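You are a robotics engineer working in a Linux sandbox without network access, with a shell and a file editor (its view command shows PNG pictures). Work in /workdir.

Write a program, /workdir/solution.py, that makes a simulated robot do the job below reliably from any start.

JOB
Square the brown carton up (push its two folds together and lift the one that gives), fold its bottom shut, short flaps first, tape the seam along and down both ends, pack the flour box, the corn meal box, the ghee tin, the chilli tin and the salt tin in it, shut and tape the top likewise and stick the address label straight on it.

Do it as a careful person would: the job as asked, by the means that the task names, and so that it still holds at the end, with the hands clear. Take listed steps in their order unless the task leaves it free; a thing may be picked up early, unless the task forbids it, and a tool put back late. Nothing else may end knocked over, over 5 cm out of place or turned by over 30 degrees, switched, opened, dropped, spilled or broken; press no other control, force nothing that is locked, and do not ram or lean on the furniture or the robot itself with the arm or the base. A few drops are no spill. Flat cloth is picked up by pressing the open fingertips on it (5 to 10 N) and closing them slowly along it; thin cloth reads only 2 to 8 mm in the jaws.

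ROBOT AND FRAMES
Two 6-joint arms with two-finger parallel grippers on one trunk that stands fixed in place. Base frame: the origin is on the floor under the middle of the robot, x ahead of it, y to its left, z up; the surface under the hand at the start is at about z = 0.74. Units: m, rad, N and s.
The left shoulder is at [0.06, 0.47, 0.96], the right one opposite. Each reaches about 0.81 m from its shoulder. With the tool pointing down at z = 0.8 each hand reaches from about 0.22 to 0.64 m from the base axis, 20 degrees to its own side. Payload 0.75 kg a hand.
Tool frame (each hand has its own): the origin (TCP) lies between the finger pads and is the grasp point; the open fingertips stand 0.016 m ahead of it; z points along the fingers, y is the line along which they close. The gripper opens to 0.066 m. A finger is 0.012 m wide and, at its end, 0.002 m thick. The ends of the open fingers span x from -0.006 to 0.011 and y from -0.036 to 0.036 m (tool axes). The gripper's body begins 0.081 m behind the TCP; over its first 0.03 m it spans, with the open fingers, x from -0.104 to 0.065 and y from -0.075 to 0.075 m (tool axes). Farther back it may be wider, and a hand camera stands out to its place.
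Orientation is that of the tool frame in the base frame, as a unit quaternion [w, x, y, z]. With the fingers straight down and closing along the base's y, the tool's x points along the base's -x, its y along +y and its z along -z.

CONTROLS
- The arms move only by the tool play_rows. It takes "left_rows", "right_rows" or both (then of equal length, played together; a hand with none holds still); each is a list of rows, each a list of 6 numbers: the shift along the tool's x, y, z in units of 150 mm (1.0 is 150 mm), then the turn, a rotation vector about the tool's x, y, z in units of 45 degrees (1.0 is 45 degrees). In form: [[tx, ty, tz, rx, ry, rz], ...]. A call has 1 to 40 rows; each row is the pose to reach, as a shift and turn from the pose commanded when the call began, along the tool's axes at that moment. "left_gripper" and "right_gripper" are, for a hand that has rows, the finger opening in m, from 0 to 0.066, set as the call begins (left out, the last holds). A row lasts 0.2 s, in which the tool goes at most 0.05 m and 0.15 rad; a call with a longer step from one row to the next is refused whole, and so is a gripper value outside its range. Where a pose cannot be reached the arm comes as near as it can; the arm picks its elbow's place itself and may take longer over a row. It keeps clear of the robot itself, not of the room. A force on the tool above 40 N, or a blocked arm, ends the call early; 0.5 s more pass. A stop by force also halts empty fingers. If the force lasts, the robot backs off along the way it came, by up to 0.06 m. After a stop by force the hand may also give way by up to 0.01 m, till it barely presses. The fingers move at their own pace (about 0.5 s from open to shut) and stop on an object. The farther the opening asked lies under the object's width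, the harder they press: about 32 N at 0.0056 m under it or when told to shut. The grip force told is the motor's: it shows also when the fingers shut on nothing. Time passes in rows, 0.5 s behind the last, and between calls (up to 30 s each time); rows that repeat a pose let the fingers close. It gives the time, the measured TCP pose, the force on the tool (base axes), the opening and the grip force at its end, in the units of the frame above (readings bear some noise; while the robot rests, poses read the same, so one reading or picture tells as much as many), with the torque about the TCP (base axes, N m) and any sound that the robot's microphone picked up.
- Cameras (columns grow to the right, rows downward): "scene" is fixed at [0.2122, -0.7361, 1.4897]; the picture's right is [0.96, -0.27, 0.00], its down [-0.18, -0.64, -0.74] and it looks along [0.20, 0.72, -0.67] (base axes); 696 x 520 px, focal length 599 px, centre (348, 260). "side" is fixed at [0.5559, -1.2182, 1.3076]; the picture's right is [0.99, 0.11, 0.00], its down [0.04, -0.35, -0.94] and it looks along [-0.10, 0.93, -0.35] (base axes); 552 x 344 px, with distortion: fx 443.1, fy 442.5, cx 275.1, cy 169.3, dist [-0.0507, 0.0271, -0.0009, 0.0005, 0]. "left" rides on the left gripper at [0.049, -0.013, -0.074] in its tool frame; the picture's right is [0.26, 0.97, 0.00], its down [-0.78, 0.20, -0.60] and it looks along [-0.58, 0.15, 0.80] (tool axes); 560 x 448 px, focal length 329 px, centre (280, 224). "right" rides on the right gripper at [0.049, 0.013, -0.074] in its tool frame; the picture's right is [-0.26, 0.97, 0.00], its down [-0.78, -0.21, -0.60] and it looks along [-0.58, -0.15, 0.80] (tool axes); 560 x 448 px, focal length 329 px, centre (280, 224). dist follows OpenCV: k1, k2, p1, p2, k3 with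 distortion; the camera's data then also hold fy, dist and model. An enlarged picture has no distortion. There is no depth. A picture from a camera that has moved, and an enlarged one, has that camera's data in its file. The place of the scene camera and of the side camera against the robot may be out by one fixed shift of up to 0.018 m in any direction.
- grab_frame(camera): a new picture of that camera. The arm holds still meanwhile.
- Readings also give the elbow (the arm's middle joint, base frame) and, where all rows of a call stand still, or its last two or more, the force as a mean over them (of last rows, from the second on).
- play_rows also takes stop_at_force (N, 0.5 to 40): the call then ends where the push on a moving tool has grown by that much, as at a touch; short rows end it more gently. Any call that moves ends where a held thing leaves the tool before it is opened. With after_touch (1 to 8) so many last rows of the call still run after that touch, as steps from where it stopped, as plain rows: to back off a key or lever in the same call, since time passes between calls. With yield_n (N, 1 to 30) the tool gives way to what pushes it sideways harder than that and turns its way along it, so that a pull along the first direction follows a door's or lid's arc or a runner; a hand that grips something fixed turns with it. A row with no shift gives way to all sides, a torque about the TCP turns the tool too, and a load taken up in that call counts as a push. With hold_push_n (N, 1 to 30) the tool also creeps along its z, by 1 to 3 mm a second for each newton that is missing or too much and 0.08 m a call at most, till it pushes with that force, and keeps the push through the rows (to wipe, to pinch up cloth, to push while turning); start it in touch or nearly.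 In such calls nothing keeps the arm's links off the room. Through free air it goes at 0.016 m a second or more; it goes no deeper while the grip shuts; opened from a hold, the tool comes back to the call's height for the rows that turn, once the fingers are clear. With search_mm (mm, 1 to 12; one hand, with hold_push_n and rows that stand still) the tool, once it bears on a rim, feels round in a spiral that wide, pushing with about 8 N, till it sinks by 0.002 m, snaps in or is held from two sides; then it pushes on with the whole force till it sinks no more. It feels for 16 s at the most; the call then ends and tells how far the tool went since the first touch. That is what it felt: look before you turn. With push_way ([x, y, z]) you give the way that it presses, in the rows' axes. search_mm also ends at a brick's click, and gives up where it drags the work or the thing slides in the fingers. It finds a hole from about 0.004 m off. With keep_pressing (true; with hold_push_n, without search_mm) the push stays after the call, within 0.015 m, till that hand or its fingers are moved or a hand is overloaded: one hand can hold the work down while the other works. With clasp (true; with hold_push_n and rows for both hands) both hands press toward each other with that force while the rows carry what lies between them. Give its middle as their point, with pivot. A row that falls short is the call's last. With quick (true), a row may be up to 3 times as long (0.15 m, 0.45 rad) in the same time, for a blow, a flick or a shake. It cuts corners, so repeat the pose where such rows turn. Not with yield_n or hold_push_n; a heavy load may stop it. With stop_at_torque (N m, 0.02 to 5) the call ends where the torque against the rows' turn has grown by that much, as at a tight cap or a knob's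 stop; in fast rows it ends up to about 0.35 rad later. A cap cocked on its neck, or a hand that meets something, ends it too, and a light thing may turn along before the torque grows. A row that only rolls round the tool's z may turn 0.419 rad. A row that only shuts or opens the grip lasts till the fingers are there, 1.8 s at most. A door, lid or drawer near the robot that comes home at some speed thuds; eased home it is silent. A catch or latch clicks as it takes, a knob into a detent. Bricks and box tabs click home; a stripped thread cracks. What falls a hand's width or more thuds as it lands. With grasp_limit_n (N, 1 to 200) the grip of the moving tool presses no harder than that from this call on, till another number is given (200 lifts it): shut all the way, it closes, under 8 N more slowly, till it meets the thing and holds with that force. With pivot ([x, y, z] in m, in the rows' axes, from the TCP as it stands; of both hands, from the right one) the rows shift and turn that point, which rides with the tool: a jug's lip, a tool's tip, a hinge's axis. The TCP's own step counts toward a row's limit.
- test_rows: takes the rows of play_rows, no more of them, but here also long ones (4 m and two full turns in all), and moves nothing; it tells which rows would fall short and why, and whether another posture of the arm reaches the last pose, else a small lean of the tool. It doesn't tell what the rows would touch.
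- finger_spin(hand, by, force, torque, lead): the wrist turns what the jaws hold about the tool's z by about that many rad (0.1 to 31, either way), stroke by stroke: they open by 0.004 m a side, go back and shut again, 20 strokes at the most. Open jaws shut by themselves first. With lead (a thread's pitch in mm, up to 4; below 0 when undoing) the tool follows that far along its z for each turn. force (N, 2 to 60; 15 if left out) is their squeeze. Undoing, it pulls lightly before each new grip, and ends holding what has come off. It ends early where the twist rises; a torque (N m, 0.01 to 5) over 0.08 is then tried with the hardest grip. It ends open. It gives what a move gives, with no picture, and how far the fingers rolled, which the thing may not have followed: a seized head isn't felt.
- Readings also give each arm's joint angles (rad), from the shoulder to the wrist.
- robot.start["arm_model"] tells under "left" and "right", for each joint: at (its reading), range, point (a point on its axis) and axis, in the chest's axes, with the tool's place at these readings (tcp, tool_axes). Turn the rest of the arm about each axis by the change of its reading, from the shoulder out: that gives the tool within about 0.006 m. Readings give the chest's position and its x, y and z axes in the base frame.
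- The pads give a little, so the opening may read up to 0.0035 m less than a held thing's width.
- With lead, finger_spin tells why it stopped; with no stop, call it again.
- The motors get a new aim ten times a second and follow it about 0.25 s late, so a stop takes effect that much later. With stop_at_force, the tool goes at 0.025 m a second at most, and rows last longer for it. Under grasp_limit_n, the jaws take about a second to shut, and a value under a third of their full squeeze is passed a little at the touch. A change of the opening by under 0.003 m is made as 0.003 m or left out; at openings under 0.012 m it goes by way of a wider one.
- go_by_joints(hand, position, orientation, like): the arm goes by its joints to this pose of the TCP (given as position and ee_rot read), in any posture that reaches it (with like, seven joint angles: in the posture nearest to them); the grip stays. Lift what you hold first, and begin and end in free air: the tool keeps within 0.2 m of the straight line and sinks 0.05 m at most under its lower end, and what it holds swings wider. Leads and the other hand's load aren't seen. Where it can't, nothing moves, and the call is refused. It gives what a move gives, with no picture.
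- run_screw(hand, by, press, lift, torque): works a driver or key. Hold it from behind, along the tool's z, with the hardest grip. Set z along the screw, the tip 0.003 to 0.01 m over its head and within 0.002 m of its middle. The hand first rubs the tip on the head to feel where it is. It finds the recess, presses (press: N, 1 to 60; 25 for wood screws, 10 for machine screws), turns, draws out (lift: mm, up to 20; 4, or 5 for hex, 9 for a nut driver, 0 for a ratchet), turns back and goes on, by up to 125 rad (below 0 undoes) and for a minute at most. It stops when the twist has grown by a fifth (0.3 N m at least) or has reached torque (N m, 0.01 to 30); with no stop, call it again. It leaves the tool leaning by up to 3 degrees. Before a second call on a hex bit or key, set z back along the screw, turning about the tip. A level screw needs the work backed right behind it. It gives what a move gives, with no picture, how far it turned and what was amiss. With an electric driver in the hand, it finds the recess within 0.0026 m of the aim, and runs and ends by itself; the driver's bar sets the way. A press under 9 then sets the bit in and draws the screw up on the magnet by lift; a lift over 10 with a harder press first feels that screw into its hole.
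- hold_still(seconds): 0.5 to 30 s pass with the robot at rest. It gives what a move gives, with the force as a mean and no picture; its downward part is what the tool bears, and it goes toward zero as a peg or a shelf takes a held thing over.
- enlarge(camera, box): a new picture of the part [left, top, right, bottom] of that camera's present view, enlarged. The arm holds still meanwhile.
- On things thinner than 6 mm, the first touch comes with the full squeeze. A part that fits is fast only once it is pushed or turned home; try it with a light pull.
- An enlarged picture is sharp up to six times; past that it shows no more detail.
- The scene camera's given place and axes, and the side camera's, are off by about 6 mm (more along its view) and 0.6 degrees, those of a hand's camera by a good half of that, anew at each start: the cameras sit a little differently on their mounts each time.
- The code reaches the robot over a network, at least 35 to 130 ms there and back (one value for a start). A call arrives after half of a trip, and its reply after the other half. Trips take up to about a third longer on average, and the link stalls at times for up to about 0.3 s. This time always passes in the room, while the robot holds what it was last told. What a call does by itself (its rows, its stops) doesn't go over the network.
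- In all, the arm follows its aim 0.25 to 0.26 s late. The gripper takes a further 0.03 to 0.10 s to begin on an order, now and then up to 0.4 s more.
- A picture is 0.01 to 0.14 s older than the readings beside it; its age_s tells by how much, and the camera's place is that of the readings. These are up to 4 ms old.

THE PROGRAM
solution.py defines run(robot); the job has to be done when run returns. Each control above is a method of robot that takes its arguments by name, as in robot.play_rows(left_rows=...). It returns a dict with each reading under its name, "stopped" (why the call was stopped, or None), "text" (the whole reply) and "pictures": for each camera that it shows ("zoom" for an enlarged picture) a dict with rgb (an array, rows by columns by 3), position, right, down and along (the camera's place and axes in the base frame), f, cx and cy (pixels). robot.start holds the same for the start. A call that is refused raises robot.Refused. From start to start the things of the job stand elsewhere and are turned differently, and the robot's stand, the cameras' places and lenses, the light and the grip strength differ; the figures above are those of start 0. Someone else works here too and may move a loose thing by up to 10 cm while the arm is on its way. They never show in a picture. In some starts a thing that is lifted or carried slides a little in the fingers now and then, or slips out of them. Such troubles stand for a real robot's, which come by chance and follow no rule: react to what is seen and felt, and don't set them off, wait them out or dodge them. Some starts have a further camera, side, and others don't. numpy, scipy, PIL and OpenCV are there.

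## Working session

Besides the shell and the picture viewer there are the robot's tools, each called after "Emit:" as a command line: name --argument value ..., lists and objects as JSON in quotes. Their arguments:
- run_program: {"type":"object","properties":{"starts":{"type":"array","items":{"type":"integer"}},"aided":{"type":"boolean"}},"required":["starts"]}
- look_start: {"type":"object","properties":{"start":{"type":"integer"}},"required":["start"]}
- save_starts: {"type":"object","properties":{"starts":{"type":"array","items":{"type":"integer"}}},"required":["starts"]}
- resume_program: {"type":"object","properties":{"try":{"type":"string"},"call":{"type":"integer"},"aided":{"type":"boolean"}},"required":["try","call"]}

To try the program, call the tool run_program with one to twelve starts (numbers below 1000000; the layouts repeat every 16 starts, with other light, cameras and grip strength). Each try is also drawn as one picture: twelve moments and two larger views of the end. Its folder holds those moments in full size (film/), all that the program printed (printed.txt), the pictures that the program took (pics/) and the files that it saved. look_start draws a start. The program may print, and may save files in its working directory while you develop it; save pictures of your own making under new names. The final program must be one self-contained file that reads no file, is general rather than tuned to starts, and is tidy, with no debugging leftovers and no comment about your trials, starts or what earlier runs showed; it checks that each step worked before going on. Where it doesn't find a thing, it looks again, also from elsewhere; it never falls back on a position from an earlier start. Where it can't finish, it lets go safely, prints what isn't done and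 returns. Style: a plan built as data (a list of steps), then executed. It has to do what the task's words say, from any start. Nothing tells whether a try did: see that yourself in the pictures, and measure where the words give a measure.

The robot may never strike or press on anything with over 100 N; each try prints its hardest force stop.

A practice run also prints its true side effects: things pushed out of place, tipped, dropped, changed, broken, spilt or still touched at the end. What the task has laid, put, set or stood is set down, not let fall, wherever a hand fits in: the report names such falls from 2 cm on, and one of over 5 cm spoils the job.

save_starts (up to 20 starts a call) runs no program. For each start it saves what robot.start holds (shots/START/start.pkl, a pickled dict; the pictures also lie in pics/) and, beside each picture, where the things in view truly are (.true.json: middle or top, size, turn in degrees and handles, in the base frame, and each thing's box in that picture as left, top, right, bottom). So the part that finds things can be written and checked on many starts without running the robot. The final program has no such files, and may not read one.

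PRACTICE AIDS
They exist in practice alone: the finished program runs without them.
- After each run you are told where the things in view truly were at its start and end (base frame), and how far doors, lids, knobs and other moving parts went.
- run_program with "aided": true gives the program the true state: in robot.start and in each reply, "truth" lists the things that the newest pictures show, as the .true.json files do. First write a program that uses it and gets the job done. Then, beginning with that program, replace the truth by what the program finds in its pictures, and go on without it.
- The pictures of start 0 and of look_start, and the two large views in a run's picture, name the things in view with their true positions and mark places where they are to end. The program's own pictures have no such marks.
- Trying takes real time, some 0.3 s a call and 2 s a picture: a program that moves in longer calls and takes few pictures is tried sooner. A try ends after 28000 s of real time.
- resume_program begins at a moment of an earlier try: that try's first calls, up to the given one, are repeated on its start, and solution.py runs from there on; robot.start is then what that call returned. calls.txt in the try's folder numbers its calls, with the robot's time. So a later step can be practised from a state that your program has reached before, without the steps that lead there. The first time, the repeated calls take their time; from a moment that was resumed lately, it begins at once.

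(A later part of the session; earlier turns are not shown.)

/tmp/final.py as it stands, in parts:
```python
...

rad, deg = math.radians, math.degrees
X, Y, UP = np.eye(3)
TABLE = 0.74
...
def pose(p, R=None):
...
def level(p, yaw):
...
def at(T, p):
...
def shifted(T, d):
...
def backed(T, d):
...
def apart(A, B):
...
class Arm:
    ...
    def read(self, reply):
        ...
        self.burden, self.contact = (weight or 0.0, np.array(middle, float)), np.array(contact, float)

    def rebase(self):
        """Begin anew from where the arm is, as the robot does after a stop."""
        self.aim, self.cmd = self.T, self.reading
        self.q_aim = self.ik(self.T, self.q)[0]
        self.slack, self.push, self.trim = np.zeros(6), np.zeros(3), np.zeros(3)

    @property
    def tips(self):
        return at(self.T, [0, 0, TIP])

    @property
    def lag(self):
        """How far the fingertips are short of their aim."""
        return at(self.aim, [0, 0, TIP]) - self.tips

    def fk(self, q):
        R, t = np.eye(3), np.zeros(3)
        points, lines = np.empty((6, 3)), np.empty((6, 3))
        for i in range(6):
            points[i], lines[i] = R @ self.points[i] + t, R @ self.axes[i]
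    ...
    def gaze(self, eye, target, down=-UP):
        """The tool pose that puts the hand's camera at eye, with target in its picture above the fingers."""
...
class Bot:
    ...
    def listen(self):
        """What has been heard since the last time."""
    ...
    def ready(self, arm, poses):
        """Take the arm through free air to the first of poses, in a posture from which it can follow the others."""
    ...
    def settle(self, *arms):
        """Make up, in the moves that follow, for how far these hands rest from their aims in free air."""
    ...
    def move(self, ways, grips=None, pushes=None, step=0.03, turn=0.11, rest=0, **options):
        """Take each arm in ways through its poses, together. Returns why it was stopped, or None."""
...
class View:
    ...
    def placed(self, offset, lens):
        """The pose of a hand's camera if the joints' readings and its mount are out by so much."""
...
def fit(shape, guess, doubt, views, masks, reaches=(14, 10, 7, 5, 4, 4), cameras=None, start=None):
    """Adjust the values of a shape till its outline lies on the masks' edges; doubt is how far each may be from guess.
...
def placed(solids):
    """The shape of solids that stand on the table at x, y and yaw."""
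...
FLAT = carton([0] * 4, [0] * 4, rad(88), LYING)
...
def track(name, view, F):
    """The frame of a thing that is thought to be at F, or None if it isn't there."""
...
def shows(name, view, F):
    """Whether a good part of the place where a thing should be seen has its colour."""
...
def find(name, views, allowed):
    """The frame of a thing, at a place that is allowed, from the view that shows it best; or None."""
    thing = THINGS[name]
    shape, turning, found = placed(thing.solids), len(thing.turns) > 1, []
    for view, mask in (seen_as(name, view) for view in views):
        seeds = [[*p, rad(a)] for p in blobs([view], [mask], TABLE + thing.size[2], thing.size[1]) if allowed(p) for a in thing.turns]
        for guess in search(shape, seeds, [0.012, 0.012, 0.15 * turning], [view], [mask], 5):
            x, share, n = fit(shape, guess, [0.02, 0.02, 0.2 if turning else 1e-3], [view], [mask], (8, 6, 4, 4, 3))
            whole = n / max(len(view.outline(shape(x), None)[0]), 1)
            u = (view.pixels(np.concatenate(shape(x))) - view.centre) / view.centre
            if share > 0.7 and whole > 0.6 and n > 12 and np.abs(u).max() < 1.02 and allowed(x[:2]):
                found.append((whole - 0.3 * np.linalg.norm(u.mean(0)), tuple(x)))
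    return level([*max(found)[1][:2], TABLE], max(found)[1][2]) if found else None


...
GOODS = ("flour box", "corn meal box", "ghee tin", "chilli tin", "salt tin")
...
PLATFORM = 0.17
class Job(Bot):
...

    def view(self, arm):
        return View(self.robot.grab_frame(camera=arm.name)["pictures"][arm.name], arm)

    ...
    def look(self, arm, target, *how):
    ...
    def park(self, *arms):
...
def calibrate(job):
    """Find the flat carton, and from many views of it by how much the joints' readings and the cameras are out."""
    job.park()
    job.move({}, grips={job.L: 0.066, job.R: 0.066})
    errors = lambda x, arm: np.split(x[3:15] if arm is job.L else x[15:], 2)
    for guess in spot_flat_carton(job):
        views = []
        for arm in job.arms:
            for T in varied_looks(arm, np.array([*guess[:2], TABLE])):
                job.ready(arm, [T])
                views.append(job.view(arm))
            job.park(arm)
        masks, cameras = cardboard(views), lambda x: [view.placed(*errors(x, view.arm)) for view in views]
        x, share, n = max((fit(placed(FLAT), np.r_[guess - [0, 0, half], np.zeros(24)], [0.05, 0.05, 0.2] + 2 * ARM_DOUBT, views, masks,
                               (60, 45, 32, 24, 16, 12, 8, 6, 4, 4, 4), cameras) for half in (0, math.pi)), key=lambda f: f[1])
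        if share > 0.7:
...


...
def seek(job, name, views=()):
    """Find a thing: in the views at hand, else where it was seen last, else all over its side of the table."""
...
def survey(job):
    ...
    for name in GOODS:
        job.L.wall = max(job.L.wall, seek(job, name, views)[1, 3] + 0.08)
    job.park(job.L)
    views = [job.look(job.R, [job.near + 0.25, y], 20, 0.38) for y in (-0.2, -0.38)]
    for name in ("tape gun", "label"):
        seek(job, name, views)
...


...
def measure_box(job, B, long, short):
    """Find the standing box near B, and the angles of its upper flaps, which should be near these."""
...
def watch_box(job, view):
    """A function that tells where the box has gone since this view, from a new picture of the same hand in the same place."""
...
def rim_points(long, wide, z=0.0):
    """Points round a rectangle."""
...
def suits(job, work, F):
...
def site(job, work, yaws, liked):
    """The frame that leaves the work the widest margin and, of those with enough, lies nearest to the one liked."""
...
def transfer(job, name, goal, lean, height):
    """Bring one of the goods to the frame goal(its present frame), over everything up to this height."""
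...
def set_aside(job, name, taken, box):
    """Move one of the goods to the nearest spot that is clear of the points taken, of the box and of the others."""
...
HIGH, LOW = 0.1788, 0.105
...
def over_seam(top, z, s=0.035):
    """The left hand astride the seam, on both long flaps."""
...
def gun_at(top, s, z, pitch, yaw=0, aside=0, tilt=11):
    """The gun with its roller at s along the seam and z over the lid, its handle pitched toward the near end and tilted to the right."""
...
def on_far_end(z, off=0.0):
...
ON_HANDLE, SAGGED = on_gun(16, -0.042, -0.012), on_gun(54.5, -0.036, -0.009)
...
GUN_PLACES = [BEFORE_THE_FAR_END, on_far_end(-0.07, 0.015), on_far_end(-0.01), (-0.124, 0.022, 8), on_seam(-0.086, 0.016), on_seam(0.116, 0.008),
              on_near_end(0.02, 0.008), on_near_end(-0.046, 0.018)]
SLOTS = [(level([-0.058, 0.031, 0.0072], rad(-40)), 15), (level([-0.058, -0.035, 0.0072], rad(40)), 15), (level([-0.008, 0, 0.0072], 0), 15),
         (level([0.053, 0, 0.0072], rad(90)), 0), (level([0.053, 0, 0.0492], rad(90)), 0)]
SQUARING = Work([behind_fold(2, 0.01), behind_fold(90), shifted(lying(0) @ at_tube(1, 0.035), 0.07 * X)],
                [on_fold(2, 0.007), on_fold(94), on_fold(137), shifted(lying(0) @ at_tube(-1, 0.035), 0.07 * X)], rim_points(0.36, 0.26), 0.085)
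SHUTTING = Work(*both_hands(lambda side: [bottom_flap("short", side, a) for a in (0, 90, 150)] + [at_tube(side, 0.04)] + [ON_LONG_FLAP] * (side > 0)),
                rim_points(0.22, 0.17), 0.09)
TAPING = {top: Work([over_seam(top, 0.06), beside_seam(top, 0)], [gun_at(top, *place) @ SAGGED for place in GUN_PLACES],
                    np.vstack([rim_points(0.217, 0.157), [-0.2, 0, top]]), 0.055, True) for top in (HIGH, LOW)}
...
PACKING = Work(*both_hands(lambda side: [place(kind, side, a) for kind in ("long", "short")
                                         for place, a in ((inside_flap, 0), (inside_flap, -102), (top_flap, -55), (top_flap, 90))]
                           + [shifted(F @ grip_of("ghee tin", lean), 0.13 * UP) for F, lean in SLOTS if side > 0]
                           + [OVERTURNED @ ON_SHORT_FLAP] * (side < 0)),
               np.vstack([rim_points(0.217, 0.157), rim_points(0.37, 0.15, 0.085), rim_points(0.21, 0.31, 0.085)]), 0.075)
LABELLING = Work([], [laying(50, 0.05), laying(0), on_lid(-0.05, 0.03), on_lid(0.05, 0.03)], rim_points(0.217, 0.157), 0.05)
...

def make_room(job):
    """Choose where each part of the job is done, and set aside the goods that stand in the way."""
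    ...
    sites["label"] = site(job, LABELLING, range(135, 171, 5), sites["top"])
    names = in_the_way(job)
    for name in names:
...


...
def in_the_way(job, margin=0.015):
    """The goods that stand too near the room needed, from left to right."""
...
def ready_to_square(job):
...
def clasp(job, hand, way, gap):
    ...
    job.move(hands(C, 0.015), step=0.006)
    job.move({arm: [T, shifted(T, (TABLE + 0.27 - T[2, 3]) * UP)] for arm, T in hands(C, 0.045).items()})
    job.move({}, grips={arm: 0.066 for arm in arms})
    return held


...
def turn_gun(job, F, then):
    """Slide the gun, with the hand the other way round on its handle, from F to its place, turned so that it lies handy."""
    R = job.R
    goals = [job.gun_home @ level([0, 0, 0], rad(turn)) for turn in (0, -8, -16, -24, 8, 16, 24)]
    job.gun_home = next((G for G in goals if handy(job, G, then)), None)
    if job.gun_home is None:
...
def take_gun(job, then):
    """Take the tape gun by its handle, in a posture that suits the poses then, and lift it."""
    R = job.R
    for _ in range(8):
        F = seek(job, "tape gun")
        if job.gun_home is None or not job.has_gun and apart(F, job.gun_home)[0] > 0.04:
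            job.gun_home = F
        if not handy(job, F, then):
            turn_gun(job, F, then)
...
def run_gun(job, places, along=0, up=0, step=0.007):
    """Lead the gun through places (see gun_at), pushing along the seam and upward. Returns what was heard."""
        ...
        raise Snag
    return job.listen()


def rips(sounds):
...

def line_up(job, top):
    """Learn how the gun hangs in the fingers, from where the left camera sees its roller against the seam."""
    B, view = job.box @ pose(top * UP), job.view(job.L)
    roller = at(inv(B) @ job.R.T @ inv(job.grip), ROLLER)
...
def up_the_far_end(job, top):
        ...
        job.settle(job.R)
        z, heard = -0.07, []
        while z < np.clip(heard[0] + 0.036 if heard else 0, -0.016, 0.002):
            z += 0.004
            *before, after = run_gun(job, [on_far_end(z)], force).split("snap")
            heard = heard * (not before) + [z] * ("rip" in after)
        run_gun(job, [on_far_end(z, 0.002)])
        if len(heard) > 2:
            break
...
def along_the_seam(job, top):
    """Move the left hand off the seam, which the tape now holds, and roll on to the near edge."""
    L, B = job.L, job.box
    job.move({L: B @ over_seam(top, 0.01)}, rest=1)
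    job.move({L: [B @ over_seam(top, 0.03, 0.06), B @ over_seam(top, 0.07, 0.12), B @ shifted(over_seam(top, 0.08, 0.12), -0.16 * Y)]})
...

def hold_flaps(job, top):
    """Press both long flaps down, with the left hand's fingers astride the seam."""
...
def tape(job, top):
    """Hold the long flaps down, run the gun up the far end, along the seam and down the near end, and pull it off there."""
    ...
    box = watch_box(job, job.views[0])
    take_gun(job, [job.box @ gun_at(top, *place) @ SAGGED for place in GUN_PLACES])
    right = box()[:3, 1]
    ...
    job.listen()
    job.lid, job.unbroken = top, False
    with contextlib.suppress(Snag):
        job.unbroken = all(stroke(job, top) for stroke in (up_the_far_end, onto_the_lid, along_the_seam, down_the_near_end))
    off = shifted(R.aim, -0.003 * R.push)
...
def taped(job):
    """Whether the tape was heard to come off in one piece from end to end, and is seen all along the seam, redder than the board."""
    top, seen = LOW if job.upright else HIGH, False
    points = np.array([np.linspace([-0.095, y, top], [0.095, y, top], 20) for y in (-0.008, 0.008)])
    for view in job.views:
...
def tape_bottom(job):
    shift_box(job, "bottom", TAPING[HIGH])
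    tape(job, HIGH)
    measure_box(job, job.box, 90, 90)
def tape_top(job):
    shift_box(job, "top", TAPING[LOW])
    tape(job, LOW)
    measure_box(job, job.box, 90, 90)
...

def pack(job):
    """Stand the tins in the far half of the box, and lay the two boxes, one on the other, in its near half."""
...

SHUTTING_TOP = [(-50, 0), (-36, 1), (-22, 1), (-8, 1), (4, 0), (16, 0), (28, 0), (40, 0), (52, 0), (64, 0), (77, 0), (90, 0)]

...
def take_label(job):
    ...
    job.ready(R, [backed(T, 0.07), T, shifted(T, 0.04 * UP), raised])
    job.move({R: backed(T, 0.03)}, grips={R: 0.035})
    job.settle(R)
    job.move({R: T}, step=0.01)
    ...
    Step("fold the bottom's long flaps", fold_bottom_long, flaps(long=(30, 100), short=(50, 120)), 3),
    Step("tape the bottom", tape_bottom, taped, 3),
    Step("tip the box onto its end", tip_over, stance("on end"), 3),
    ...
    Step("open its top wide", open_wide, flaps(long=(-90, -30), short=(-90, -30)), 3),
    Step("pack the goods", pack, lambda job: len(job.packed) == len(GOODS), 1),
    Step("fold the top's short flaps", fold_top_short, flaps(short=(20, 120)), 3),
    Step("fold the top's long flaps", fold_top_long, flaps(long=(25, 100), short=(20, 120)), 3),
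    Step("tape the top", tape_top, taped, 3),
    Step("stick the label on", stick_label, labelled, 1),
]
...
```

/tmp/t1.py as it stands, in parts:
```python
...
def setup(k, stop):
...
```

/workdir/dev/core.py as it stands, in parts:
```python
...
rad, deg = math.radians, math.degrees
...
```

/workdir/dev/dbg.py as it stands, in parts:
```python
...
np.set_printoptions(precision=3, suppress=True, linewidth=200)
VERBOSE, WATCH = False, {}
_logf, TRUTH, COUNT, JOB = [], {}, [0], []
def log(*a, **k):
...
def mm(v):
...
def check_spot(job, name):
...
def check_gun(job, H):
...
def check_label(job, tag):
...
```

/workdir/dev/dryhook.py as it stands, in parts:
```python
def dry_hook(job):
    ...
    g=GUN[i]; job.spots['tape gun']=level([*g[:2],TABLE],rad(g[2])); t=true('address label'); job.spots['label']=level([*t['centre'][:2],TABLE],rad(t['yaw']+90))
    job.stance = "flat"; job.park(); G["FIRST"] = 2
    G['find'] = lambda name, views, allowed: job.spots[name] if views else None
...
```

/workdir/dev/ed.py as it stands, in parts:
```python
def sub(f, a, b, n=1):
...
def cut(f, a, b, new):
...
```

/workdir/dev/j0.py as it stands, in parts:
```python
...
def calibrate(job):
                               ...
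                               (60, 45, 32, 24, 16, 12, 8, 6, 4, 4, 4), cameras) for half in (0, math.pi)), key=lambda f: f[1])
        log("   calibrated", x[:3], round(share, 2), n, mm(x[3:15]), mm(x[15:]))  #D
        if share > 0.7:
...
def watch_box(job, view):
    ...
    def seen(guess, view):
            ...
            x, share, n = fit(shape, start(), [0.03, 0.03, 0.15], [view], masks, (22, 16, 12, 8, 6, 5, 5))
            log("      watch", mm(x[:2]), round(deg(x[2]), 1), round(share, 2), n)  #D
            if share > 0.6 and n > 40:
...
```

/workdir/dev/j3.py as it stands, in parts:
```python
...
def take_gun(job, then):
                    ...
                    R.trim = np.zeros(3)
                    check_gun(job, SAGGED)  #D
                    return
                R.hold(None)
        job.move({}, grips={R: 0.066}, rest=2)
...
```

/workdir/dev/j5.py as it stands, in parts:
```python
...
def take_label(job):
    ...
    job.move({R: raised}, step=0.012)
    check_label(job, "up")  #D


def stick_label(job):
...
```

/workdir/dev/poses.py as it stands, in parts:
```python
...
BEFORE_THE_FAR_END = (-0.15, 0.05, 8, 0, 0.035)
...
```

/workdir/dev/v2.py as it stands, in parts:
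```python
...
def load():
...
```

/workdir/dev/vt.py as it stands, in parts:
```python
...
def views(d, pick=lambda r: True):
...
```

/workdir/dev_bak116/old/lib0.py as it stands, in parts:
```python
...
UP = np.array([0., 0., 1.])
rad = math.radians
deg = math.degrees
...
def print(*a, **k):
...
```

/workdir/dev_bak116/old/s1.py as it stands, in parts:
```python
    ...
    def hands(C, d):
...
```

```bash
cd /workdir/dev; cat ed.py; python3 - <<'EOF'
exec(open('ed.py').read())
sub('core.py', 'rad, deg = math.radians, math.degrees', 'rad = math.radians')
sub('dbg.py', 'VERBOSE, WATCH = False, {}', 'VERBOSE, WATCH, deg = False, {}, math.degrees')
sub('j0.py', '''    def view(self, arm):''', '''    @property
    def top(self):
        """The height of the standing box's lid over the table."""
        return LOW if self.upright else HIGH

    def view(self, arm):''')
sub('j0.py', "x, share, n = max((fit(placed(FLAT)", "x, share, _ = max((fit(placed(FLAT)")
sub('j0.py', 'round(share, 2), n, mm(x[3:15])', 'round(share, 2), mm(x[3:15])')
sub('j5.py', 'x, share, n = fit(', 'x, share, _ = fit(')
sub('j5.py', 'round(share, 2), n)', 'round(share, 2))')

# tape: the lid's height comes from the job
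s = open('j3.py').read()
s = s.replace('(job, top):', '(job):').replace('line_up(job, top)', 'line_up(job)').replace('hold_flaps(job, top)', 'hold_flaps(job)').replace('stroke(job, top)', 'stroke(job)')
s = s.replace('B, view = job.box @ pose(top * UP), job.view(job.L)', 'B, view = job.box @ pose(job.top * UP), job.view(job.L)')
s = s.replace('''    L, B = job.L, job.box
    job.move({L: B @ over_seam(top, 0.01)}''', '''    L, B, top = job.L, job.box, job.top
    job.move({L: B @ over_seam(top, 0.01)}''')
s = s.replace('''    L, B = job.L, job.box
    job.ready(L, [B @ over_seam(top, 0.1)''', '''    L, B, top = job.L, job.box, job.top
    job.ready(L, [B @ over_seam(top, 0.1)''')
s = s.replace('job.box @ gun_at(top, *place) @ SAGGED', 'job.box @ gun_at(job.top, *place) @ SAGGED').replace('job.lid, job.unbroken = top, False', 'job.lid, job.unbroken = job.top, False')
s = s.replace('top, seen = LOW if job.upright else HIGH, False', 'seen = False').replace('np.linspace([-0.095, y, top], [0.095, y, top], 20)', 'np.linspace([-0.095, y, job.top], [0.095, y, job.top], 20)')
s = s.replace('tape(job, HIGH)', 'tape(job)').replace('tape(job, LOW)', 'tape(job)')
open('j3.py', 'w').write(s)
sub('j3.py', '''        z, heard = -0.07, []
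        while z < np.clip(heard[0] + 0.036 if heard else 0, -0.016, 0.002):
            z += 0.004
            *before, after = run_gun(job, [on_far_end(z)], force).split("snap")
            heard = heard * (not before) + [z] * ("rip" in after)
        run_gun(job, [on_far_end(z, 0.002)])
''', '''        z, heard, pressing = -0.07, [], True
        while pressing:
            pressing = z < np.clip(heard[0] + 0.036 if heard else 0, -0.016, 0.002)
            z += 0.004 * pressing
            *before, after = run_gun(job, [on_far_end(z, 0 if pressing else 0.002)], force * pressing).split("snap")
            heard = heard * (not before) + [z] * ("rip" in after)
''')

# clasp: the hands rise even where the way out falls short
sub('j2.py', '''    job.move({arm: [T, shifted(T, (TABLE + 0.27 - T[2, 3]) * UP)] for arm, T in hands(C, 0.045).items()})
''', '''    job.move(hands(C, 0.045))
    job.move({arm: shifted(arm.aim, (TABLE + 0.27 - arm.aim[2, 3]) * UP) for arm in arms})
''')

# packing: a second look, and a second go
cut('j4.py', 'def pack(job):', 'SHUTTING_TOP = ', '''def lies_in_place(job, name):
    """Whether one of the goods is seen where it was set down, from where the hand is or else from higher up."""
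    L, F = job.L, job.spots[name]
    return shows(name, job.view(L), F) or any(shows(name, job.look(L, F[:2, 3], lean), F) for lean in (5, 25))


def pack(job):
    """Stand the tins in the far half of the box, and lay the two boxes, one on the other, in its near half."""
    R, B = job.R, job.box
    job.ready(R, [R.gaze(np.array([max(B[0, 3] - 0.08, 0.25), B[1, 3] - 0.33, TABLE + 0.4]), B[:3, 3] + 0.08 * UP)])
    box = watch_box(job, job.view(R))
    boxes = sorted(GOODS[:2], key=lambda name: (name not in job.packed, np.linalg.norm(job.spots[name][:3, 3] - job.L.shoulder)))
    for name, (slot, lean) in zip([*GOODS[2:], *boxes], SLOTS):
        if name in job.packed:
            continue
        if job.spots[name][0, 3] < PLATFORM + 0.09:
            rim = at(job.box, rim_points(0.33, 0.27))
            set_aside(job, name, rim, rim)
        transfer(job, name, lambda F: box() @ slot, lean, 0.2)
        check_spot(job, name)  #D
        if name == "salt tin": [shows(name, job.look(job.L, job.spots[name][:2, 3], a), job.spots[name]) for a in (5, 25)]  #D
        if not lies_in_place(job, name):
            break
        job.packed.add(name)
    measure_box(job, job.box, -53, -53)


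''')
sub('plan.py', 'len(job.packed) == len(GOODS), 1)', 'len(job.packed) == len(GOODS), 3)')
sub('plan.py', 'stick_label, labelled, 1)', 'stick_label, labelled, 2)')
sub('j5.py', '''    job.move({R: backed(T, 0.03)}, grips={R: 0.035})
''', '''    track("label", job.view(R), shifted(F, -0.075 * UP))  #D
    job.move({R: backed(T, 0.03)}, grips={R: 0.035})
    track("label", job.view(R), shifted(F, -0.075 * UP))  #D
''')
sub('j5.py', '''    check_label(job, "up")  #D
''', '''    check_label(job, "up")  #D
    job.view(R)  #D
''')
sub('j3.py', '''    R = job.R
    goals = [job.gun_home''', '''    R = job.R
    log("   TURN GUN")  #D
    goals = [job.gun_home''')
EOF
sed -n '/^def up_the_far_end/,/^def roll_to/p' j3.py; grep -n "top" j3.py; ./fin /tmp/final.py; ./b; ./dr; grep -c "TURN GUN" /tmp/dry/log.txt
```

```text
def sub(f, a, b, n=1):
    s=open(f).read(); assert a in s, (f, a); open(f,'w').write(s.replace(a,b) if n==0 else s.replace(a,b,n))
def cut(f, a, b, new):
    s=open(f).read(); i=s.index(a); j=s.index(b,i) if b else len(s); open(f,'w').write(s[:i]+new+s[j:])
def up_the_far_end(job):
    """Roll the tape up to the edge, whose height shows by where it takes; it rips for each finger's breadth that it sticks."""
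    run_gun(job, [BEFORE_THE_FAR_END], step=0.03)
    for force in (6, 6.8, 5.3):
        for _ in range(2):
            run_gun(job, [on_far_end(0.022, 0.015)], step=0.015)
            line_up(job)
        run_gun(job, [on_far_end(-0.066, 0.015)], step=0.02)
        job.settle(job.R)
        z, heard, pressing = -0.07, [], True
        while pressing:
            pressing = z < np.clip(heard[0] + 0.036 if heard else 0, -0.016, 0.002)
            z += 0.004 * pressing
            *before, after = run_gun(job, [on_far_end(z, 0 if pressing else 0.002)], force * pressing).split("snap")
            heard = heard * (not before) + [z] * ("rip" in after)
        if len(heard) > 2:
            break
    return len(heard) > 1


def roll_to(job, s):
107:    stopped = job.move({R: [B @ gun_at(job.lid, *place) @ job.grip for place in places]}, pushes={R: along * B[:3, 0] + up * UP}, step=step)
110:    if stopped or not holds_gun(job) or up and behind > 0.022:
122:    B, view = job.box @ pose(job.top * UP), job.view(job.L)
176:    L, B, top = job.L, job.box, job.top
177:    job.move({L: B @ over_seam(top, 0.01)}, rest=1)
178:    job.move({L: [B @ over_seam(top, 0.03, 0.06), B @ over_seam(top, 0.07, 0.12), B @ shifted(over_seam(top, 0.08, 0.12), -0.16 * Y)]})
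179:    job.ready(L, [B @ shifted(beside_seam(top, 0.06), -0.04 * Y), B @ beside_seam(top, 0)])
180:    job.move({L: B @ beside_seam(top, 0.03)}, grips={L: 0.05})
181:    job.move({L: B @ beside_seam(top, 0.004)}, pushes={L: -16 * UP}, step=0.01)
198:    L, B, top = job.L, job.box, job.top
199:    job.ready(L, [B @ over_seam(top, 0.1), B @ over_seam(top, 0)])
200:    job.move({L: B @ over_seam(top, 0.07)}, grips={L: 0.066})
202:    job.move({L: B @ over_seam(top, 0.013)}, pushes={L: -8 * UP}, step=0.01)
204:    job.move({L: B @ over_seam(top, 0.004)}, pushes={L: -20 * UP}, step=0.01, rest=1)
212:    take_gun(job, [job.box @ gun_at(job.top, *place) @ SAGGED for place in GUN_PLACES])
216:    job.lid, job.unbroken = job.top, False
231:    points = np.array([np.linspace([-0.095, y, job.top], [0.095, y, job.top], 20) for y in (-0.008, 0.008)])
245:def tape_top(job):
246:    shift_box(job, "top", TAPING[LOW])
2143 lines; longest 160 ; over 140: 10
undefined: []
unused top: [] twice: []
attrs never read: []
suspicious: []
start 0: 544 calls, 1203 s 4 == 16 park (call 542, 1195 s, 
start 1: 509 calls, 1133 s 0 == 16 park (call 507, 1125 s, 
start 2: 525 calls, 1171 s 2 == 16 park (call 523, 1164 s, 
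start 3: 511 calls, 1141 s 0 == 16 park (call 509, 1133 s, 
start 4: 528 calls, 1178 s 2 == 16 park (call 526, 1170 s, 
start 5: 530 calls, 1176 s 2 == 16 park (call 528, 1168 s, 
start 6: 542 calls, 1212 s 4 == 16 park (call 540, 1204 s, 
start 7: 528 calls, 1192 s 2 == 16 park (call 526, 1184 s, 
start 8: 513 calls, 1155 s 0 == 16 park (call 511, 1147 s,     WALL? elbow pack/transfer/pick 12 [442,633,772]    WALL? elbow pack/transfer 9 [442,633,782]
start 9: 528 calls, 1182 s 2 == 16 park (call 526, 1174 s, 
start 10: 546 calls, 1212 s 4 == 16 park (call 544, 1204 s, 
start 11: 512 calls, 1151 s 0 == 16 park (call 510, 1143 s, 
start 12: 541 calls, 1208 s 4 == 16 park (call 539, 1200 s, 
start 13: 543 calls, 1222 s 4 == 16 park (call 541, 1214 s, 
start 14: 529 calls, 1194 s 2 == 16 park (call 527, 1186 s, 
start 15: 530 calls, 1180 s 2 == 16 park (call 528, 1172 s, 
0
```

```bash
cd /workdir/dev; python3 - <<'EOF'
exec(open('ed.py').read())
cut('j3.py', 'def up_the_far_end(job):', 'def roll_to', '''def ripped_at(heights, z, sounds):
    """The heights at which the tape has ripped since it last snapped, after these sounds at the height z."""
    *before, after = sounds.split("snap")
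    return heights * (not before) + [z] * ("rip" in after)


def up_the_far_end(job):
    """Roll the tape up to the edge, whose height shows by where it takes; it rips for each finger's breadth that it sticks."""
    run_gun(job, [BEFORE_THE_FAR_END], step=0.03)
    for force in (6, 6.8, 5.3):
        for _ in range(2):
            run_gun(job, [on_far_end(0.022, 0.015)], step=0.015)
            line_up(job)
        run_gun(job, [on_far_end(-0.066, 0.015)], step=0.02)
        job.settle(job.R)
        z, heard = -0.07, []
        while z < np.clip(heard[0] + 0.036 if heard else 0, -0.016, 0.002):
            z += 0.004
            heard = ripped_at(heard, z, run_gun(job, [on_far_end(z)], force))
        heard = ripped_at(heard, z, run_gun(job, [on_far_end(z, 0.002)]))
        if len(heard) > 2:
            break
    return len(heard) > 1


''')
EOF
./b; cat /tmp/t1.py; cd /workdir/runs; for d in 106_start14 109_start18; do grep -h "tape gun" $d/log.txt | head -8; python3 - $d <<'EOF'
import pickle,sys
f=open(sys.argv[1]+'/views.pkl','rb'); pickle.load(f); last=None
while True:
    try: v=pickle.load(f)
    except EOFError: break
    t=v['truth'].get('red tape gun')
    if t and t['tilt']<10 and (t['centre'],t['yaw'])!=last: last=(t['centre'],t['yaw']); print(v['n'],v['step'],last)
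EOF
done
```

```text
import sys, os
sys.argv = ['dry.py']
exec(open('/workdir/dev/dry.py').read())
def setup(k, stop):
    G = {'__name__': 'solution'}; exec(compile(open('/workdir/solution.py').read() + open('/workdir/dev/dryhook.py').read() + f"\nSTOP={stop}\n", 'solution.py', 'exec'), G)
    f = Fake(k); G['run'](f); return G, G['JOB'][0]
   spot tape gun [532,-159] off [-2,-8] -0.4
   spot tape gun [531,-164] off [-3,-8] -0.7
      track tape gun [0,1] -0.1 0.9 145 view 43
   spot tape gun [531,-163] off [-15,-15] -0.8
   spot tape gun [544,-156] off [-2,-8] -0.4
      track tape gun [1,0] -0.1 0.95 134 view 51
   spot tape gun [531,-163] off [-7,-10] 0.2
   spot tape gun [535,-161] off [-3,-8] -0.1
0 0 ([0.534, -0.151, 0.769], 10.0)
30 3 ([0.534, -0.156, 0.769], 11.0)
48 7 ([0.546, -0.148, 0.769], 11.0)
56 7 ([0.538, -0.153, 0.769], 10.0)
60 7 ([0.498, -0.23, 0.769], 35.0)
   spot tape gun [380,-150] off [-4,1] 0.4
   spot tape gun [380,-150] off [-4,1] 0.4
      track tape gun [1,-1] -0.1 1 0.92 135 view 37
   spot tape gun [380,-150] off [-5,-2] 0.4
   spot tape gun [381,-147] off [-4,1] 0.7
      track tape gun [1,-1] -0.1 2 0.96 133 view 45
   spot tape gun [383,-154] off [-4,1] 0.9
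      track tape gun [1,-1] -0.0 2 0.92 148 view 47
0 0 ([0.384, -0.151, 0.769], 10.0)
42 7 ([0.385, -0.148, 0.769], 10.0)
46 7 ([0.387, -0.155, 0.769], 9.0)
52 7 ([0.392, -0.148, 0.769], 10.0)
```

```bash
cd /workdir/dev; cat > /tmp/hg.py <<'EOF'
import sys
ks=[int(a) for a in sys.argv[1:]]
exec(open('/tmp/t1.py').read())
for k in ks:
    G, job = setup(k, 6); np=G['np']; level=G['level']; rad=G['rad']
    then=[job.box @ G['gun_at'](G['HIGH'], *p) @ G['SAGGED'] for p in G['GUN_PLACES']]
    F0=job.spots['tape gun']; out=[]
    for turn in (0,):
        s=''
        for a in [None]+list(range(0,360,60)):
            F=level(F0[:3,3]+(0 if a is None else 0.095*G['heading'](rad(a))), G['yaw_of'](F0)+rad(turn))
            s+='.' if G['handy'](job,F,then) else 't' if any(G['handy'](job,F@level([0,0,0],rad(t)),then) for t in (-8,-16,-24,8,16,24)) else 'X'
        out.append(s)
    s=''
    for turn in (-30,-20,-10,10,20,30):
        F=level(F0[:3,3], G['yaw_of'](F0)+rad(turn)); s+='.' if G['handy'](job,F,then) else 't'
    print(k, out, s, flush=True)
EOF
(python3 /tmp/hg.py 0 1 2 3 4 5 6 7 > /tmp/h1.txt 2>&1 &  sleep 1; sed 's#/tmp/t1.py#/tmp/t1b.py#' /tmp/hg.py > /tmp/hg2.py; sed 's#/workdir/dev/dry.py#/tmp/dry2.py#' /tmp/t1.py > /tmp/t1b.py; python3 /tmp/hg2.py 8 9 10 11 12 13 14 15 > /tmp/h2.txt 2>&1; wait); cat /tmp/h1.txt /tmp/h2.txt
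```

```text
0 ['.......'] ....tt
1 ['.......'] ....tt
2 ['.......'] .....t
3 ['.......'] .....t
4 ['.......'] ....tt
5 ['......t'] ...ttt
6 ['......t'] ...ttt
7 ['.......'] ....tt
8 ['.......'] .....t
9 ['.t...tt'] ...ttt
10 ['.......'] ....tt
11 ['.XX....'] ....tt
12 ['.......'] ....tt
13 ['.t...tt'] ...ttt
14 ['.......'] ....tt
15 ['.t...tt'] ...ttt
```

```bash
cd /workdir/dev; python3 - <<'EOF'
exec(open('ed.py').read())
cut('j2.py', 'def make_room(job):', '    names = in_the_way(job)', '''def choose_sites(job):
    """Choose where the standing box is to be for each part of the job."""
    sites = job.sites
    sites["bottom"] = site(job, TAPING[HIGH], range(155, 171, 5), level([job.near + 0.14, 0.02, TABLE], rad(155)))
    sites["shutting"] = site(job, SHUTTING, [90], sites["bottom"])
    sites["packing"] = site(job, PACKING, range(135, 171, 5), sites["bottom"])
    sites["top"] = site(job, TAPING[LOW], range(135, 171, 5), sites["packing"])
    sites["label"] = site(job, LABELLING, range(135, 171, 5), sites["top"])


def make_room(job):
    """Choose where each part of the job is done, and set aside the goods that stand in the way."""
    job.sites["squaring"] = job.box if ready_to_square(job) else site(job, SQUARING, range(-97, -82, 7), job.box)
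    choose_sites(job)
''')
sub('j0.py', '''        seek(job, name, views)
    job.park(job.R)
''', '''        seek(job, name, views)
    job.gun_home = job.spots["tape gun"]
    job.park(job.R)
''')
sub('j3.py', '''    """Take the tape gun by its handle, in a posture that suits the poses then, and lift it."""
''', '''    """Take the tape gun by its handle, in a posture that suits the poses then, and lift it.

    Returns False if someone has moved it so that the box has to stand elsewhere."""
''')
sub('j3.py', '''        if job.gun_home is None or not job.has_gun and apart(F, job.gun_home)[0] > 0.04:
            job.gun_home = F
''', '''        if not job.has_gun and apart(F, job.gun_home)[0] > 0.04:
            job.gun_home = F
            choose_sites(job)
            if not suits(job, TAPING[job.top], job.box):
                return False
''')
sub('j3.py', '''                    check_gun(job, SAGGED)  #D
                    return
''', '''                    check_gun(job, SAGGED)  #D
                    return True
''')
sub('j3.py', '''    take_gun(job, [job.box @ gun_at(job.top, *place) @ SAGGED for place in GUN_PLACES])
''', '''    job.lid, job.unbroken = job.top, False
    if not take_gun(job, [job.box @ gun_at(job.top, *place) @ SAGGED for place in GUN_PLACES]):
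        return
''')
sub('j3.py', '''    job.listen()
    job.lid, job.unbroken = job.top, False
''', '''    job.listen()
''')
sub('plan.py', 'tape_bottom, taped, 3)', 'tape_bottom, taped, 4)')
sub('plan.py', 'tape_top, taped, 3)', 'tape_top, taped, 4)')
EOF
cat > /tmp/force_turn.py <<'EOF'
_handy, _n = handy, [0]
def handy(job, F, then):
    _n[0] += 1
    return _n[0] > 3 and _handy(job, F, then)
EOF
./b "$(cat /tmp/force_turn.py)"; ./fin /tmp/final.py; python3 dry.py 2 9; grep -A3 "TURN GUN" /tmp/dry/log.txt
```

```text
2160 lines; longest 160 ; over 140: 10
undefined: []
unused top: [] twice: []
attrs never read: []
suspicious: []
EXC ['carry_out', 'tape_bottom', 'tape', 'take_gun', 'apart'] 'NoneType' object is not subscriptable
start 2: 103 calls, 243 s 0 == 7 tape the bottom (call 102
EXC ['carry_out', 'tape_bottom', 'tape', 'take_gun', 'apart'] 'NoneType' object is not subscriptable
start 9: 118 calls, 277 s 2 == 7 tape the bottom (call 117
```

```bash
cd /workdir/dev; sed -i 's/job.stance = "flat"; job.park()/job.gun_home = job.spots["tape gun"]; job.stance = "flat"; job.park()/' dryhook.py; python3 dry.py 2 9; grep -A3 "TURN GUN" /tmp/dry/log.txt; tail -5 /workdir/solution.py
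```

```text
start 2: 533 calls, 1189 s 2 == 16 park (call 531, 1181 s, 
start 9: 536 calls, 1199 s 2 == 16 park (call 534, 1191 s, 
   TURN GUN
      grip force 0.1
      watch [395,0] 155.0 1.0 100
   measure bottom up [395,0] [155.  90.  90.  90.  90.   0.] 1.0 100 views 20
    if t: log("   label", tag, mm(at(inv(job.box), t["centre"])), round(deg(wrap(rad(t["yaw"] + 90) - yaw_of(job.box), math.pi)), 1), "tilt", t["tilt"], t["foot_top_z"], "in hand", mm(at(inv(job.R.T), t["centre"])), "lag", mm(job.R.lag), "gap", job.R.gap)
_handy, _n = handy, [0]
def handy(job, F, then):
    _n[0] += 1
    return _n[0] > 3 and _handy(job, F, then)
```

Emit:
run_program --starts '[72,73,74,75,76,77,78,79,80,81,84,85]' --aided true

```text
start 72: the program ran to its end; ended at 1336 s after 679 calls; force stops 0; side effects: none; picture: runs/117_start72/film.png
truly, at the start (base frame, m): brown carton middle [0.438, 0.176, 0.742], turned -90.0 degrees; flour box middle [0.456, 0.448, 0.761], turned -35.0 degrees; brown carton inside top [0.394, 0.176, 0.818], turned -90.0 degrees; corn meal box middle [0.575, 0.519, 0.761], turned 24.0 degrees; ghee tin middle [0.298, 0.356, 0.761], turned -72.0 degrees; chilli tin middle [0.446, 0.635, 0.758], turned -171.0 degrees; salt tin middle [0.28, 0.47, 0.758], turned 159.0 degrees; address label middle [0.438, -0.37, 0.815], turned -64.0 degrees; brown carton back bottom flap middle [0.35, 0.026, 0.751], turned to 0.0 degrees (shut 90.0, open 0.0); brown carton right bottom flap middle [0.354, -0.004, 0.744], turned to -0.0 degrees (shut 90.0, open 0.0); brown carton back wall middle [0.439, 0.026, 0.751], turned to 178.0 degrees (shut 90.0, open 0.0); brown carton right wall middle [0.439, -0.004, 0.744], turned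 to 2.0 degrees (shut 90.0, open 0.0); brown carton front bottom flap middle [0.35, 0.176, 0.742], turned to 0.0 degrees (shut 90.0, open 0.0); brown carton left bottom flap middle [0.353, 0.206, 0.748], turned to 0.0 degrees (shut 90.0, open 0.0); brown carton back top flap middle [0.527, 0.026, 0.751], turned to 0.0 degrees (shut 90.0, open 0.0); brown carton right top flap middle [0.524, -0.004, 0.744], turned to -0.0 degrees (shut 90.0, open 0.0)
truly, at the end (base frame, m): brown carton middle [0.36, -0.05, 0.792], turned 159.0 degrees; flour box middle [0.345, 0.048, 0.768], turned -20.0 degrees; brown carton inside top [0.387, 0.022, 0.748], turned 159.0 degrees; corn meal box middle [0.341, 0.044, 0.81], turned 160.0 degrees; ghee tin middle [0.428, -0.04, 0.768], turned -111.0 degrees; chilli tin middle [0.458, 0.031, 0.765], turned 170.0 degrees; address label middle [0.376, -0.008, 0.845], turned -110.0 degrees; label feeder middle [0.461, -0.359, 0.777], turned -64.0 degrees; brown carton back top flap middle [0.399, 0.059, 0.843], turned to 90.3 degrees (shut 90.0, open 0.0); brown carton right top flap middle [0.322, 0.047, 0.839], turned to 90.0 degrees (shut 90.0, open 0.0); brown carton back wall middle [0.412, 0.095, 0.792], turned to 90.9 degrees (shut 90.0, open 0.0); brown carton right wall middle [0.286, 0.06, 0.792], turned to 89.1 degrees (shut 90.0, open 0.0); red tape gun middle [0.508, -0.18, 0.769], turned -17.0 degrees; brown carton front top flap middle [0.373, -0.014, 0.843], turned to 90.3 degrees (shut 90.0, open 0.0); brown carton left top flap middle [0.45, -0.002, 0.839], turned to 90.0 degrees (shut 90.0, open 0.0); brown carton back bottom flap middle [0.399, 0.059, 0.742], turned to 90.0 degrees (shut 90.0, open 0.0)
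truly, parts that move: brown carton back bottom flap turns from 90 (shut) to 0 (open) degrees: 0 at the start, -2 to 90.5 on the way, 90 at the end; brown carton right bottom flap turns from 90 (shut) to 0 (open) degrees: -0 at the start, -0 to 144.4 on the way, 89.7 at the end; brown carton back wall turns from 90 (shut) to 0 (open) degrees: 178 at the start, 45 to 178 on the way, 90.9 at the end; brown carton right wall turns from 90 (shut) to 0 (open) degrees: 2 at the start, 2 to 135 on the way, 89.1 at the end; brown carton front bottom flap turns from 90 (shut) to 0 (open) degrees: 0 at the start, 0 to 90.5 on the way, 90 at the end; brown carton left bottom flap turns from 90 (shut) to 0 (open) degrees: 0 at the start, 0 to 149.8 on the way, 89.7 at the end; brown carton back top flap turns from 90 (shut) to 0 (open) degrees: 0 at the start, -103.1 to 90.3 on the way, 90.3 at the end; brown carton right top flap turns from 90 (shut) to 0 (open) degrees: -0 at the start, -103.9 to 95.3 on the way, 90 at the end

start 73: the program ran to its end; ended at 1413 s after 705 calls; force stops 1, the hardest at 40 N; side effects: none; picture: runs/117_start73/film.png
truly, at the start (base frame, m): brown carton middle [0.423, 0.102, 0.742], turned -94.0 degrees; flour box middle [0.608, 0.311, 0.761], turned -37.0 degrees; brown carton inside top [0.378, 0.105, 0.818], turned -94.0 degrees; corn meal box middle [0.54, 0.492, 0.761], turned 10.0 degrees; ghee tin middle [0.369, 0.281, 0.761], turned -147.0 degrees; chilli tin middle [0.481, 0.382, 0.758], turned -93.0 degrees; salt tin middle [0.345, 0.384, 0.758], turned -31.0 degrees; address label middle [0.62, -0.43, 0.815], turned -112.0 degrees; brown carton back bottom flap middle [0.325, -0.042, 0.751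], turned to 0.0 degrees (shut 90.0, open 0.0); brown carton right bottom flap middle [0.327, -0.072, 0.744], turned to -0.0 degrees (shut 90.0, open 0.0); brown carton front bottom flap middle [0.334, 0.108, 0.742], turned to 0.0 degrees (shut 90.0, open 0.0); brown carton left bottom flap middle [0.34, 0.138, 0.748], turned to 0.0 degrees (shut 90.0, open 0.0); brown carton back wall middle [0.414, -0.047, 0.751], turned to 178.0 degrees (shut 90.0, open 0.0); brown carton right wall middle [0.412, -0.077, 0.744], turned to 2.0 degrees (shut 90.0, open 0.0); brown carton left wall middle [0.425, 0.133, 0.748], turned to 2.0 degrees (shut 90.0, open 0.0); brown carton back top flap middle [0.502, -0.053, 0.751], turned to 0.0 degrees (shut 90.0, open 0.0)
truly, at the end (base frame, m): brown carton middle [0.338, -0.039, 0.792], turned 161.0 degrees; flour box middle [0.316, 0.054, 0.81], turned -19.0 degrees; brown carton inside top [0.363, 0.033, 0.748], turned 161.0 degrees; corn meal box middle [0.318, 0.054, 0.768], turned 161.0 degrees; ghee tin middle [0.405, -0.031, 0.768], turned 147.0 degrees; chilli tin middle [0.432, 0.042, 0.765], turned -60.0 degrees; salt tin middle [0.383, 0.033, 0.764], turned -32.0 degrees; address label middle [0.351, 0.003, 0.845], turned -110.0 degrees; brown carton back top flap middle [0.377, 0.069, 0.843], turned to 90.3 degrees (shut 90.0, open 0.0); brown carton back wall middle [0.389, 0.105, 0.792], turned to 89.7 degrees (shut 90.0, open 0.0); brown carton right top flap middle [0.299, 0.055, 0.839], turned to 90.0 degrees (shut 90.0, open 0.0); red tape gun middle [0.491, -0.234, 0.769], turned 1.0 degrees; brown carton right wall middle [0.263, 0.068, 0.792], turned to 90.3 degrees (shut 90.0, open 0.0); brown carton front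 top flap middle [0.35, -0.003, 0.843], turned to 90.3 degrees (shut 90.0, open 0.0); brown carton left top flap middle [0.428, 0.011, 0.839], turned to 90.0 degrees (shut 90.0, open 0.0); brown carton back bottom flap middle [0.377, 0.069, 0.742], turned to 90.0 degrees (shut 90.0, open 0.0)
truly, parts that move: brown carton back bottom flap turns from 90 (shut) to 0 (open) degrees: 0 at the start, -2 to 90.9 on the way, 90 at the end; brown carton right bottom flap turns from 90 (shut) to 0 (open) degrees: -0 at the start, -0 to 148.1 on the way, 89.7 at the end; brown carton front bottom flap turns from 90 (shut) to 0 (open) degrees: 0 at the start, 0 to 90.8 on the way, 90 at the end; brown carton left bottom flap turns from 90 (shut) to 0 (open) degrees: 0 at the start, 0 to 149.8 on the way, 89.7 at the end; brown carton back wall turns from 90 (shut) to 0 (open) degrees: 178 at the start, 45 to 178 on the way, 89.7 at the end; brown carton right wall turns from 90 (shut) to 0 (open) degrees: 2 at the start, 2 to 135 on the way, 90.3 at the end; brown carton left wall turns from 90 (shut) to 0 (open) degrees: 2 at the start, 2 to 97.9 on the way, 90.3 at the end; brown carton back top flap turns from 90 (shut) to 0 (open) degrees: 0 at the start, -104.6 to 90.3 on the way, 90.3 at the end

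start 74: the program ran to its end; ended at 1433 s after 721 calls; force stops 0; side effects: none; picture: runs/117_start74/film.png
truly, at the start (base frame, m): brown carton middle [0.387, 0.111, 0.742], turned -110.0 degrees; flour box middle [0.315, 0.455, 0.761], turned -58.0 degrees; brown carton inside top [0.345, 0.127, 0.818], turned -110.0 degrees; corn meal box middle [0.451, 0.34, 0.761], turned -175.0 degrees; ghee tin middle [0.34, 0.303, 0.761], turned -114.0 degrees; chilli tin middle [0.228, 0.221, 0.758], turned -87.0 degrees; salt tin middle [0.568, 0.326, 0.758], turned -19.0 degrees; address label middle [0.539, -0.428, 0.815], turned -80.0 degrees; brown carton back bottom flap middle [0.251, 0.002, 0.751], turned to 0.0 degrees (shut 90.0, open 0.0); brown carton back wall middle [0.334, -0.029, 0.751], turned to 178.0 degrees (shut 90.0, open 0.0); brown carton right bottom flap middle [0.244, -0.028, 0.744], turned to -0.0 degrees (shut 90.0, open 0.0); brown carton right wall middle [0.324, -0.058, 0.744], turned to 2.0 degrees (shut 90.0, open 0.0); brown carton front bottom flap middle [0.304, 0.142, 0.742], turned to 0.0 degrees (shut 90.0, open 0.0); brown carton left bottom flap middle [0.318, 0.169, 0.748], turned to 0.0 degrees (shut 90.0, open 0.0); brown carton back top flap middle [0.418, -0.06, 0.751], turned to 0.0 degrees (shut 90.0, open 0.0); brown carton left wall middle [0.397, 0.139, 0.748], turned to 2.0 degrees (shut 90.0, open 0.0)
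truly, at the end (base frame, m): brown carton middle [0.314, -0.056, 0.792], turned 150.0 degrees; flour box middle [0.307, 0.039, 0.768], turned -29.0 degrees; brown carton inside top [0.352, 0.011, 0.748], turned 150.0 degrees; corn meal box middle [0.306, 0.042, 0.81], turned -29.0 degrees; chilli tin middle [0.418, 0.009, 0.765], turned -72.0 degrees; salt tin middle [0.368, 0.008, 0.764], turned -36.0 degrees; address label middle [0.332, -0.009, 0.845], turned -119.0 degrees; red tape gun middle [0.469, -0.261, 0.769], turned -15.0 degrees; brown carton back top flap middle [0.367, 0.046, 0.843], turned to 90.3 degrees (shut 90.0, open 0.0); brown carton right top flap middle [0.291, 0.047, 0.839], turned to 90.0 degrees (shut 90.0, open 0.0); brown carton back wall middle [0.386, 0.08, 0.792], turned to 91.7 degrees (shut 90.0, open 0.0); brown carton front top flap middle [0.333, -0.023, 0.843], turned to 90.3 degrees (shut 90.0, open 0.0); label feeder middle [0.565, -0.423, 0.777], turned -80.0 degrees; brown carton right wall middle [0.257, 0.065, 0.792], turned to 88.3 degrees (shut 90.0, open 0.0); brown carton left top flap middle [0.409, -0.023, 0.839], turned to 90.0 degrees (shut 90.0, open 0.0); brown carton left wall middle [0.443, -0.041, 0.792], turned to 88.3 degrees (shut 90.0, open 0.0)
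truly, parts that move: brown carton back bottom flap turns from 90 (shut) to 0 (open) degrees: 0 at the start, -1.9 to 90.4 on the way, 90 at the end; brown carton back wall turns from 90 (shut) to 0 (open) degrees: 178 at the start, 45 to 178 on the way, 91.7 at the end; brown carton right bottom flap turns from 90 (shut) to 0 (open) degrees: -0 at the start, -0 to 146.5 on the way, 89.7 at the end; brown carton right wall turns from 90 (shut) to 0 (open) degrees: 2 at the start, 2 to 135 on the way, 88.3 at the end; brown carton front bottom flap turns from 90 (shut) to 0 (open) degrees: 0 at the start, 0 to 90.4 on the way, 90 at the end; brown carton left bottom flap turns from 90 (shut) to 0 (open) degrees: 0 at the start, 0 to 148.9 on the way, 89.7 at the end; brown carton back top flap turns from 90 (shut) to 0 (open) degrees: 0 at the start, -103 to 90.3 on the way, 90.3 at the end; brown carton left wall turns from 90 (shut) to 0 (open) degrees: 2 at the start, 2 to 98 on the way, 88.3 at the end

start 75: the program ran to its end; ended at 1507 s after 726 calls; force stops 3, the hardest at 52 N; side effects: none; picture: runs/117_start75/film.png
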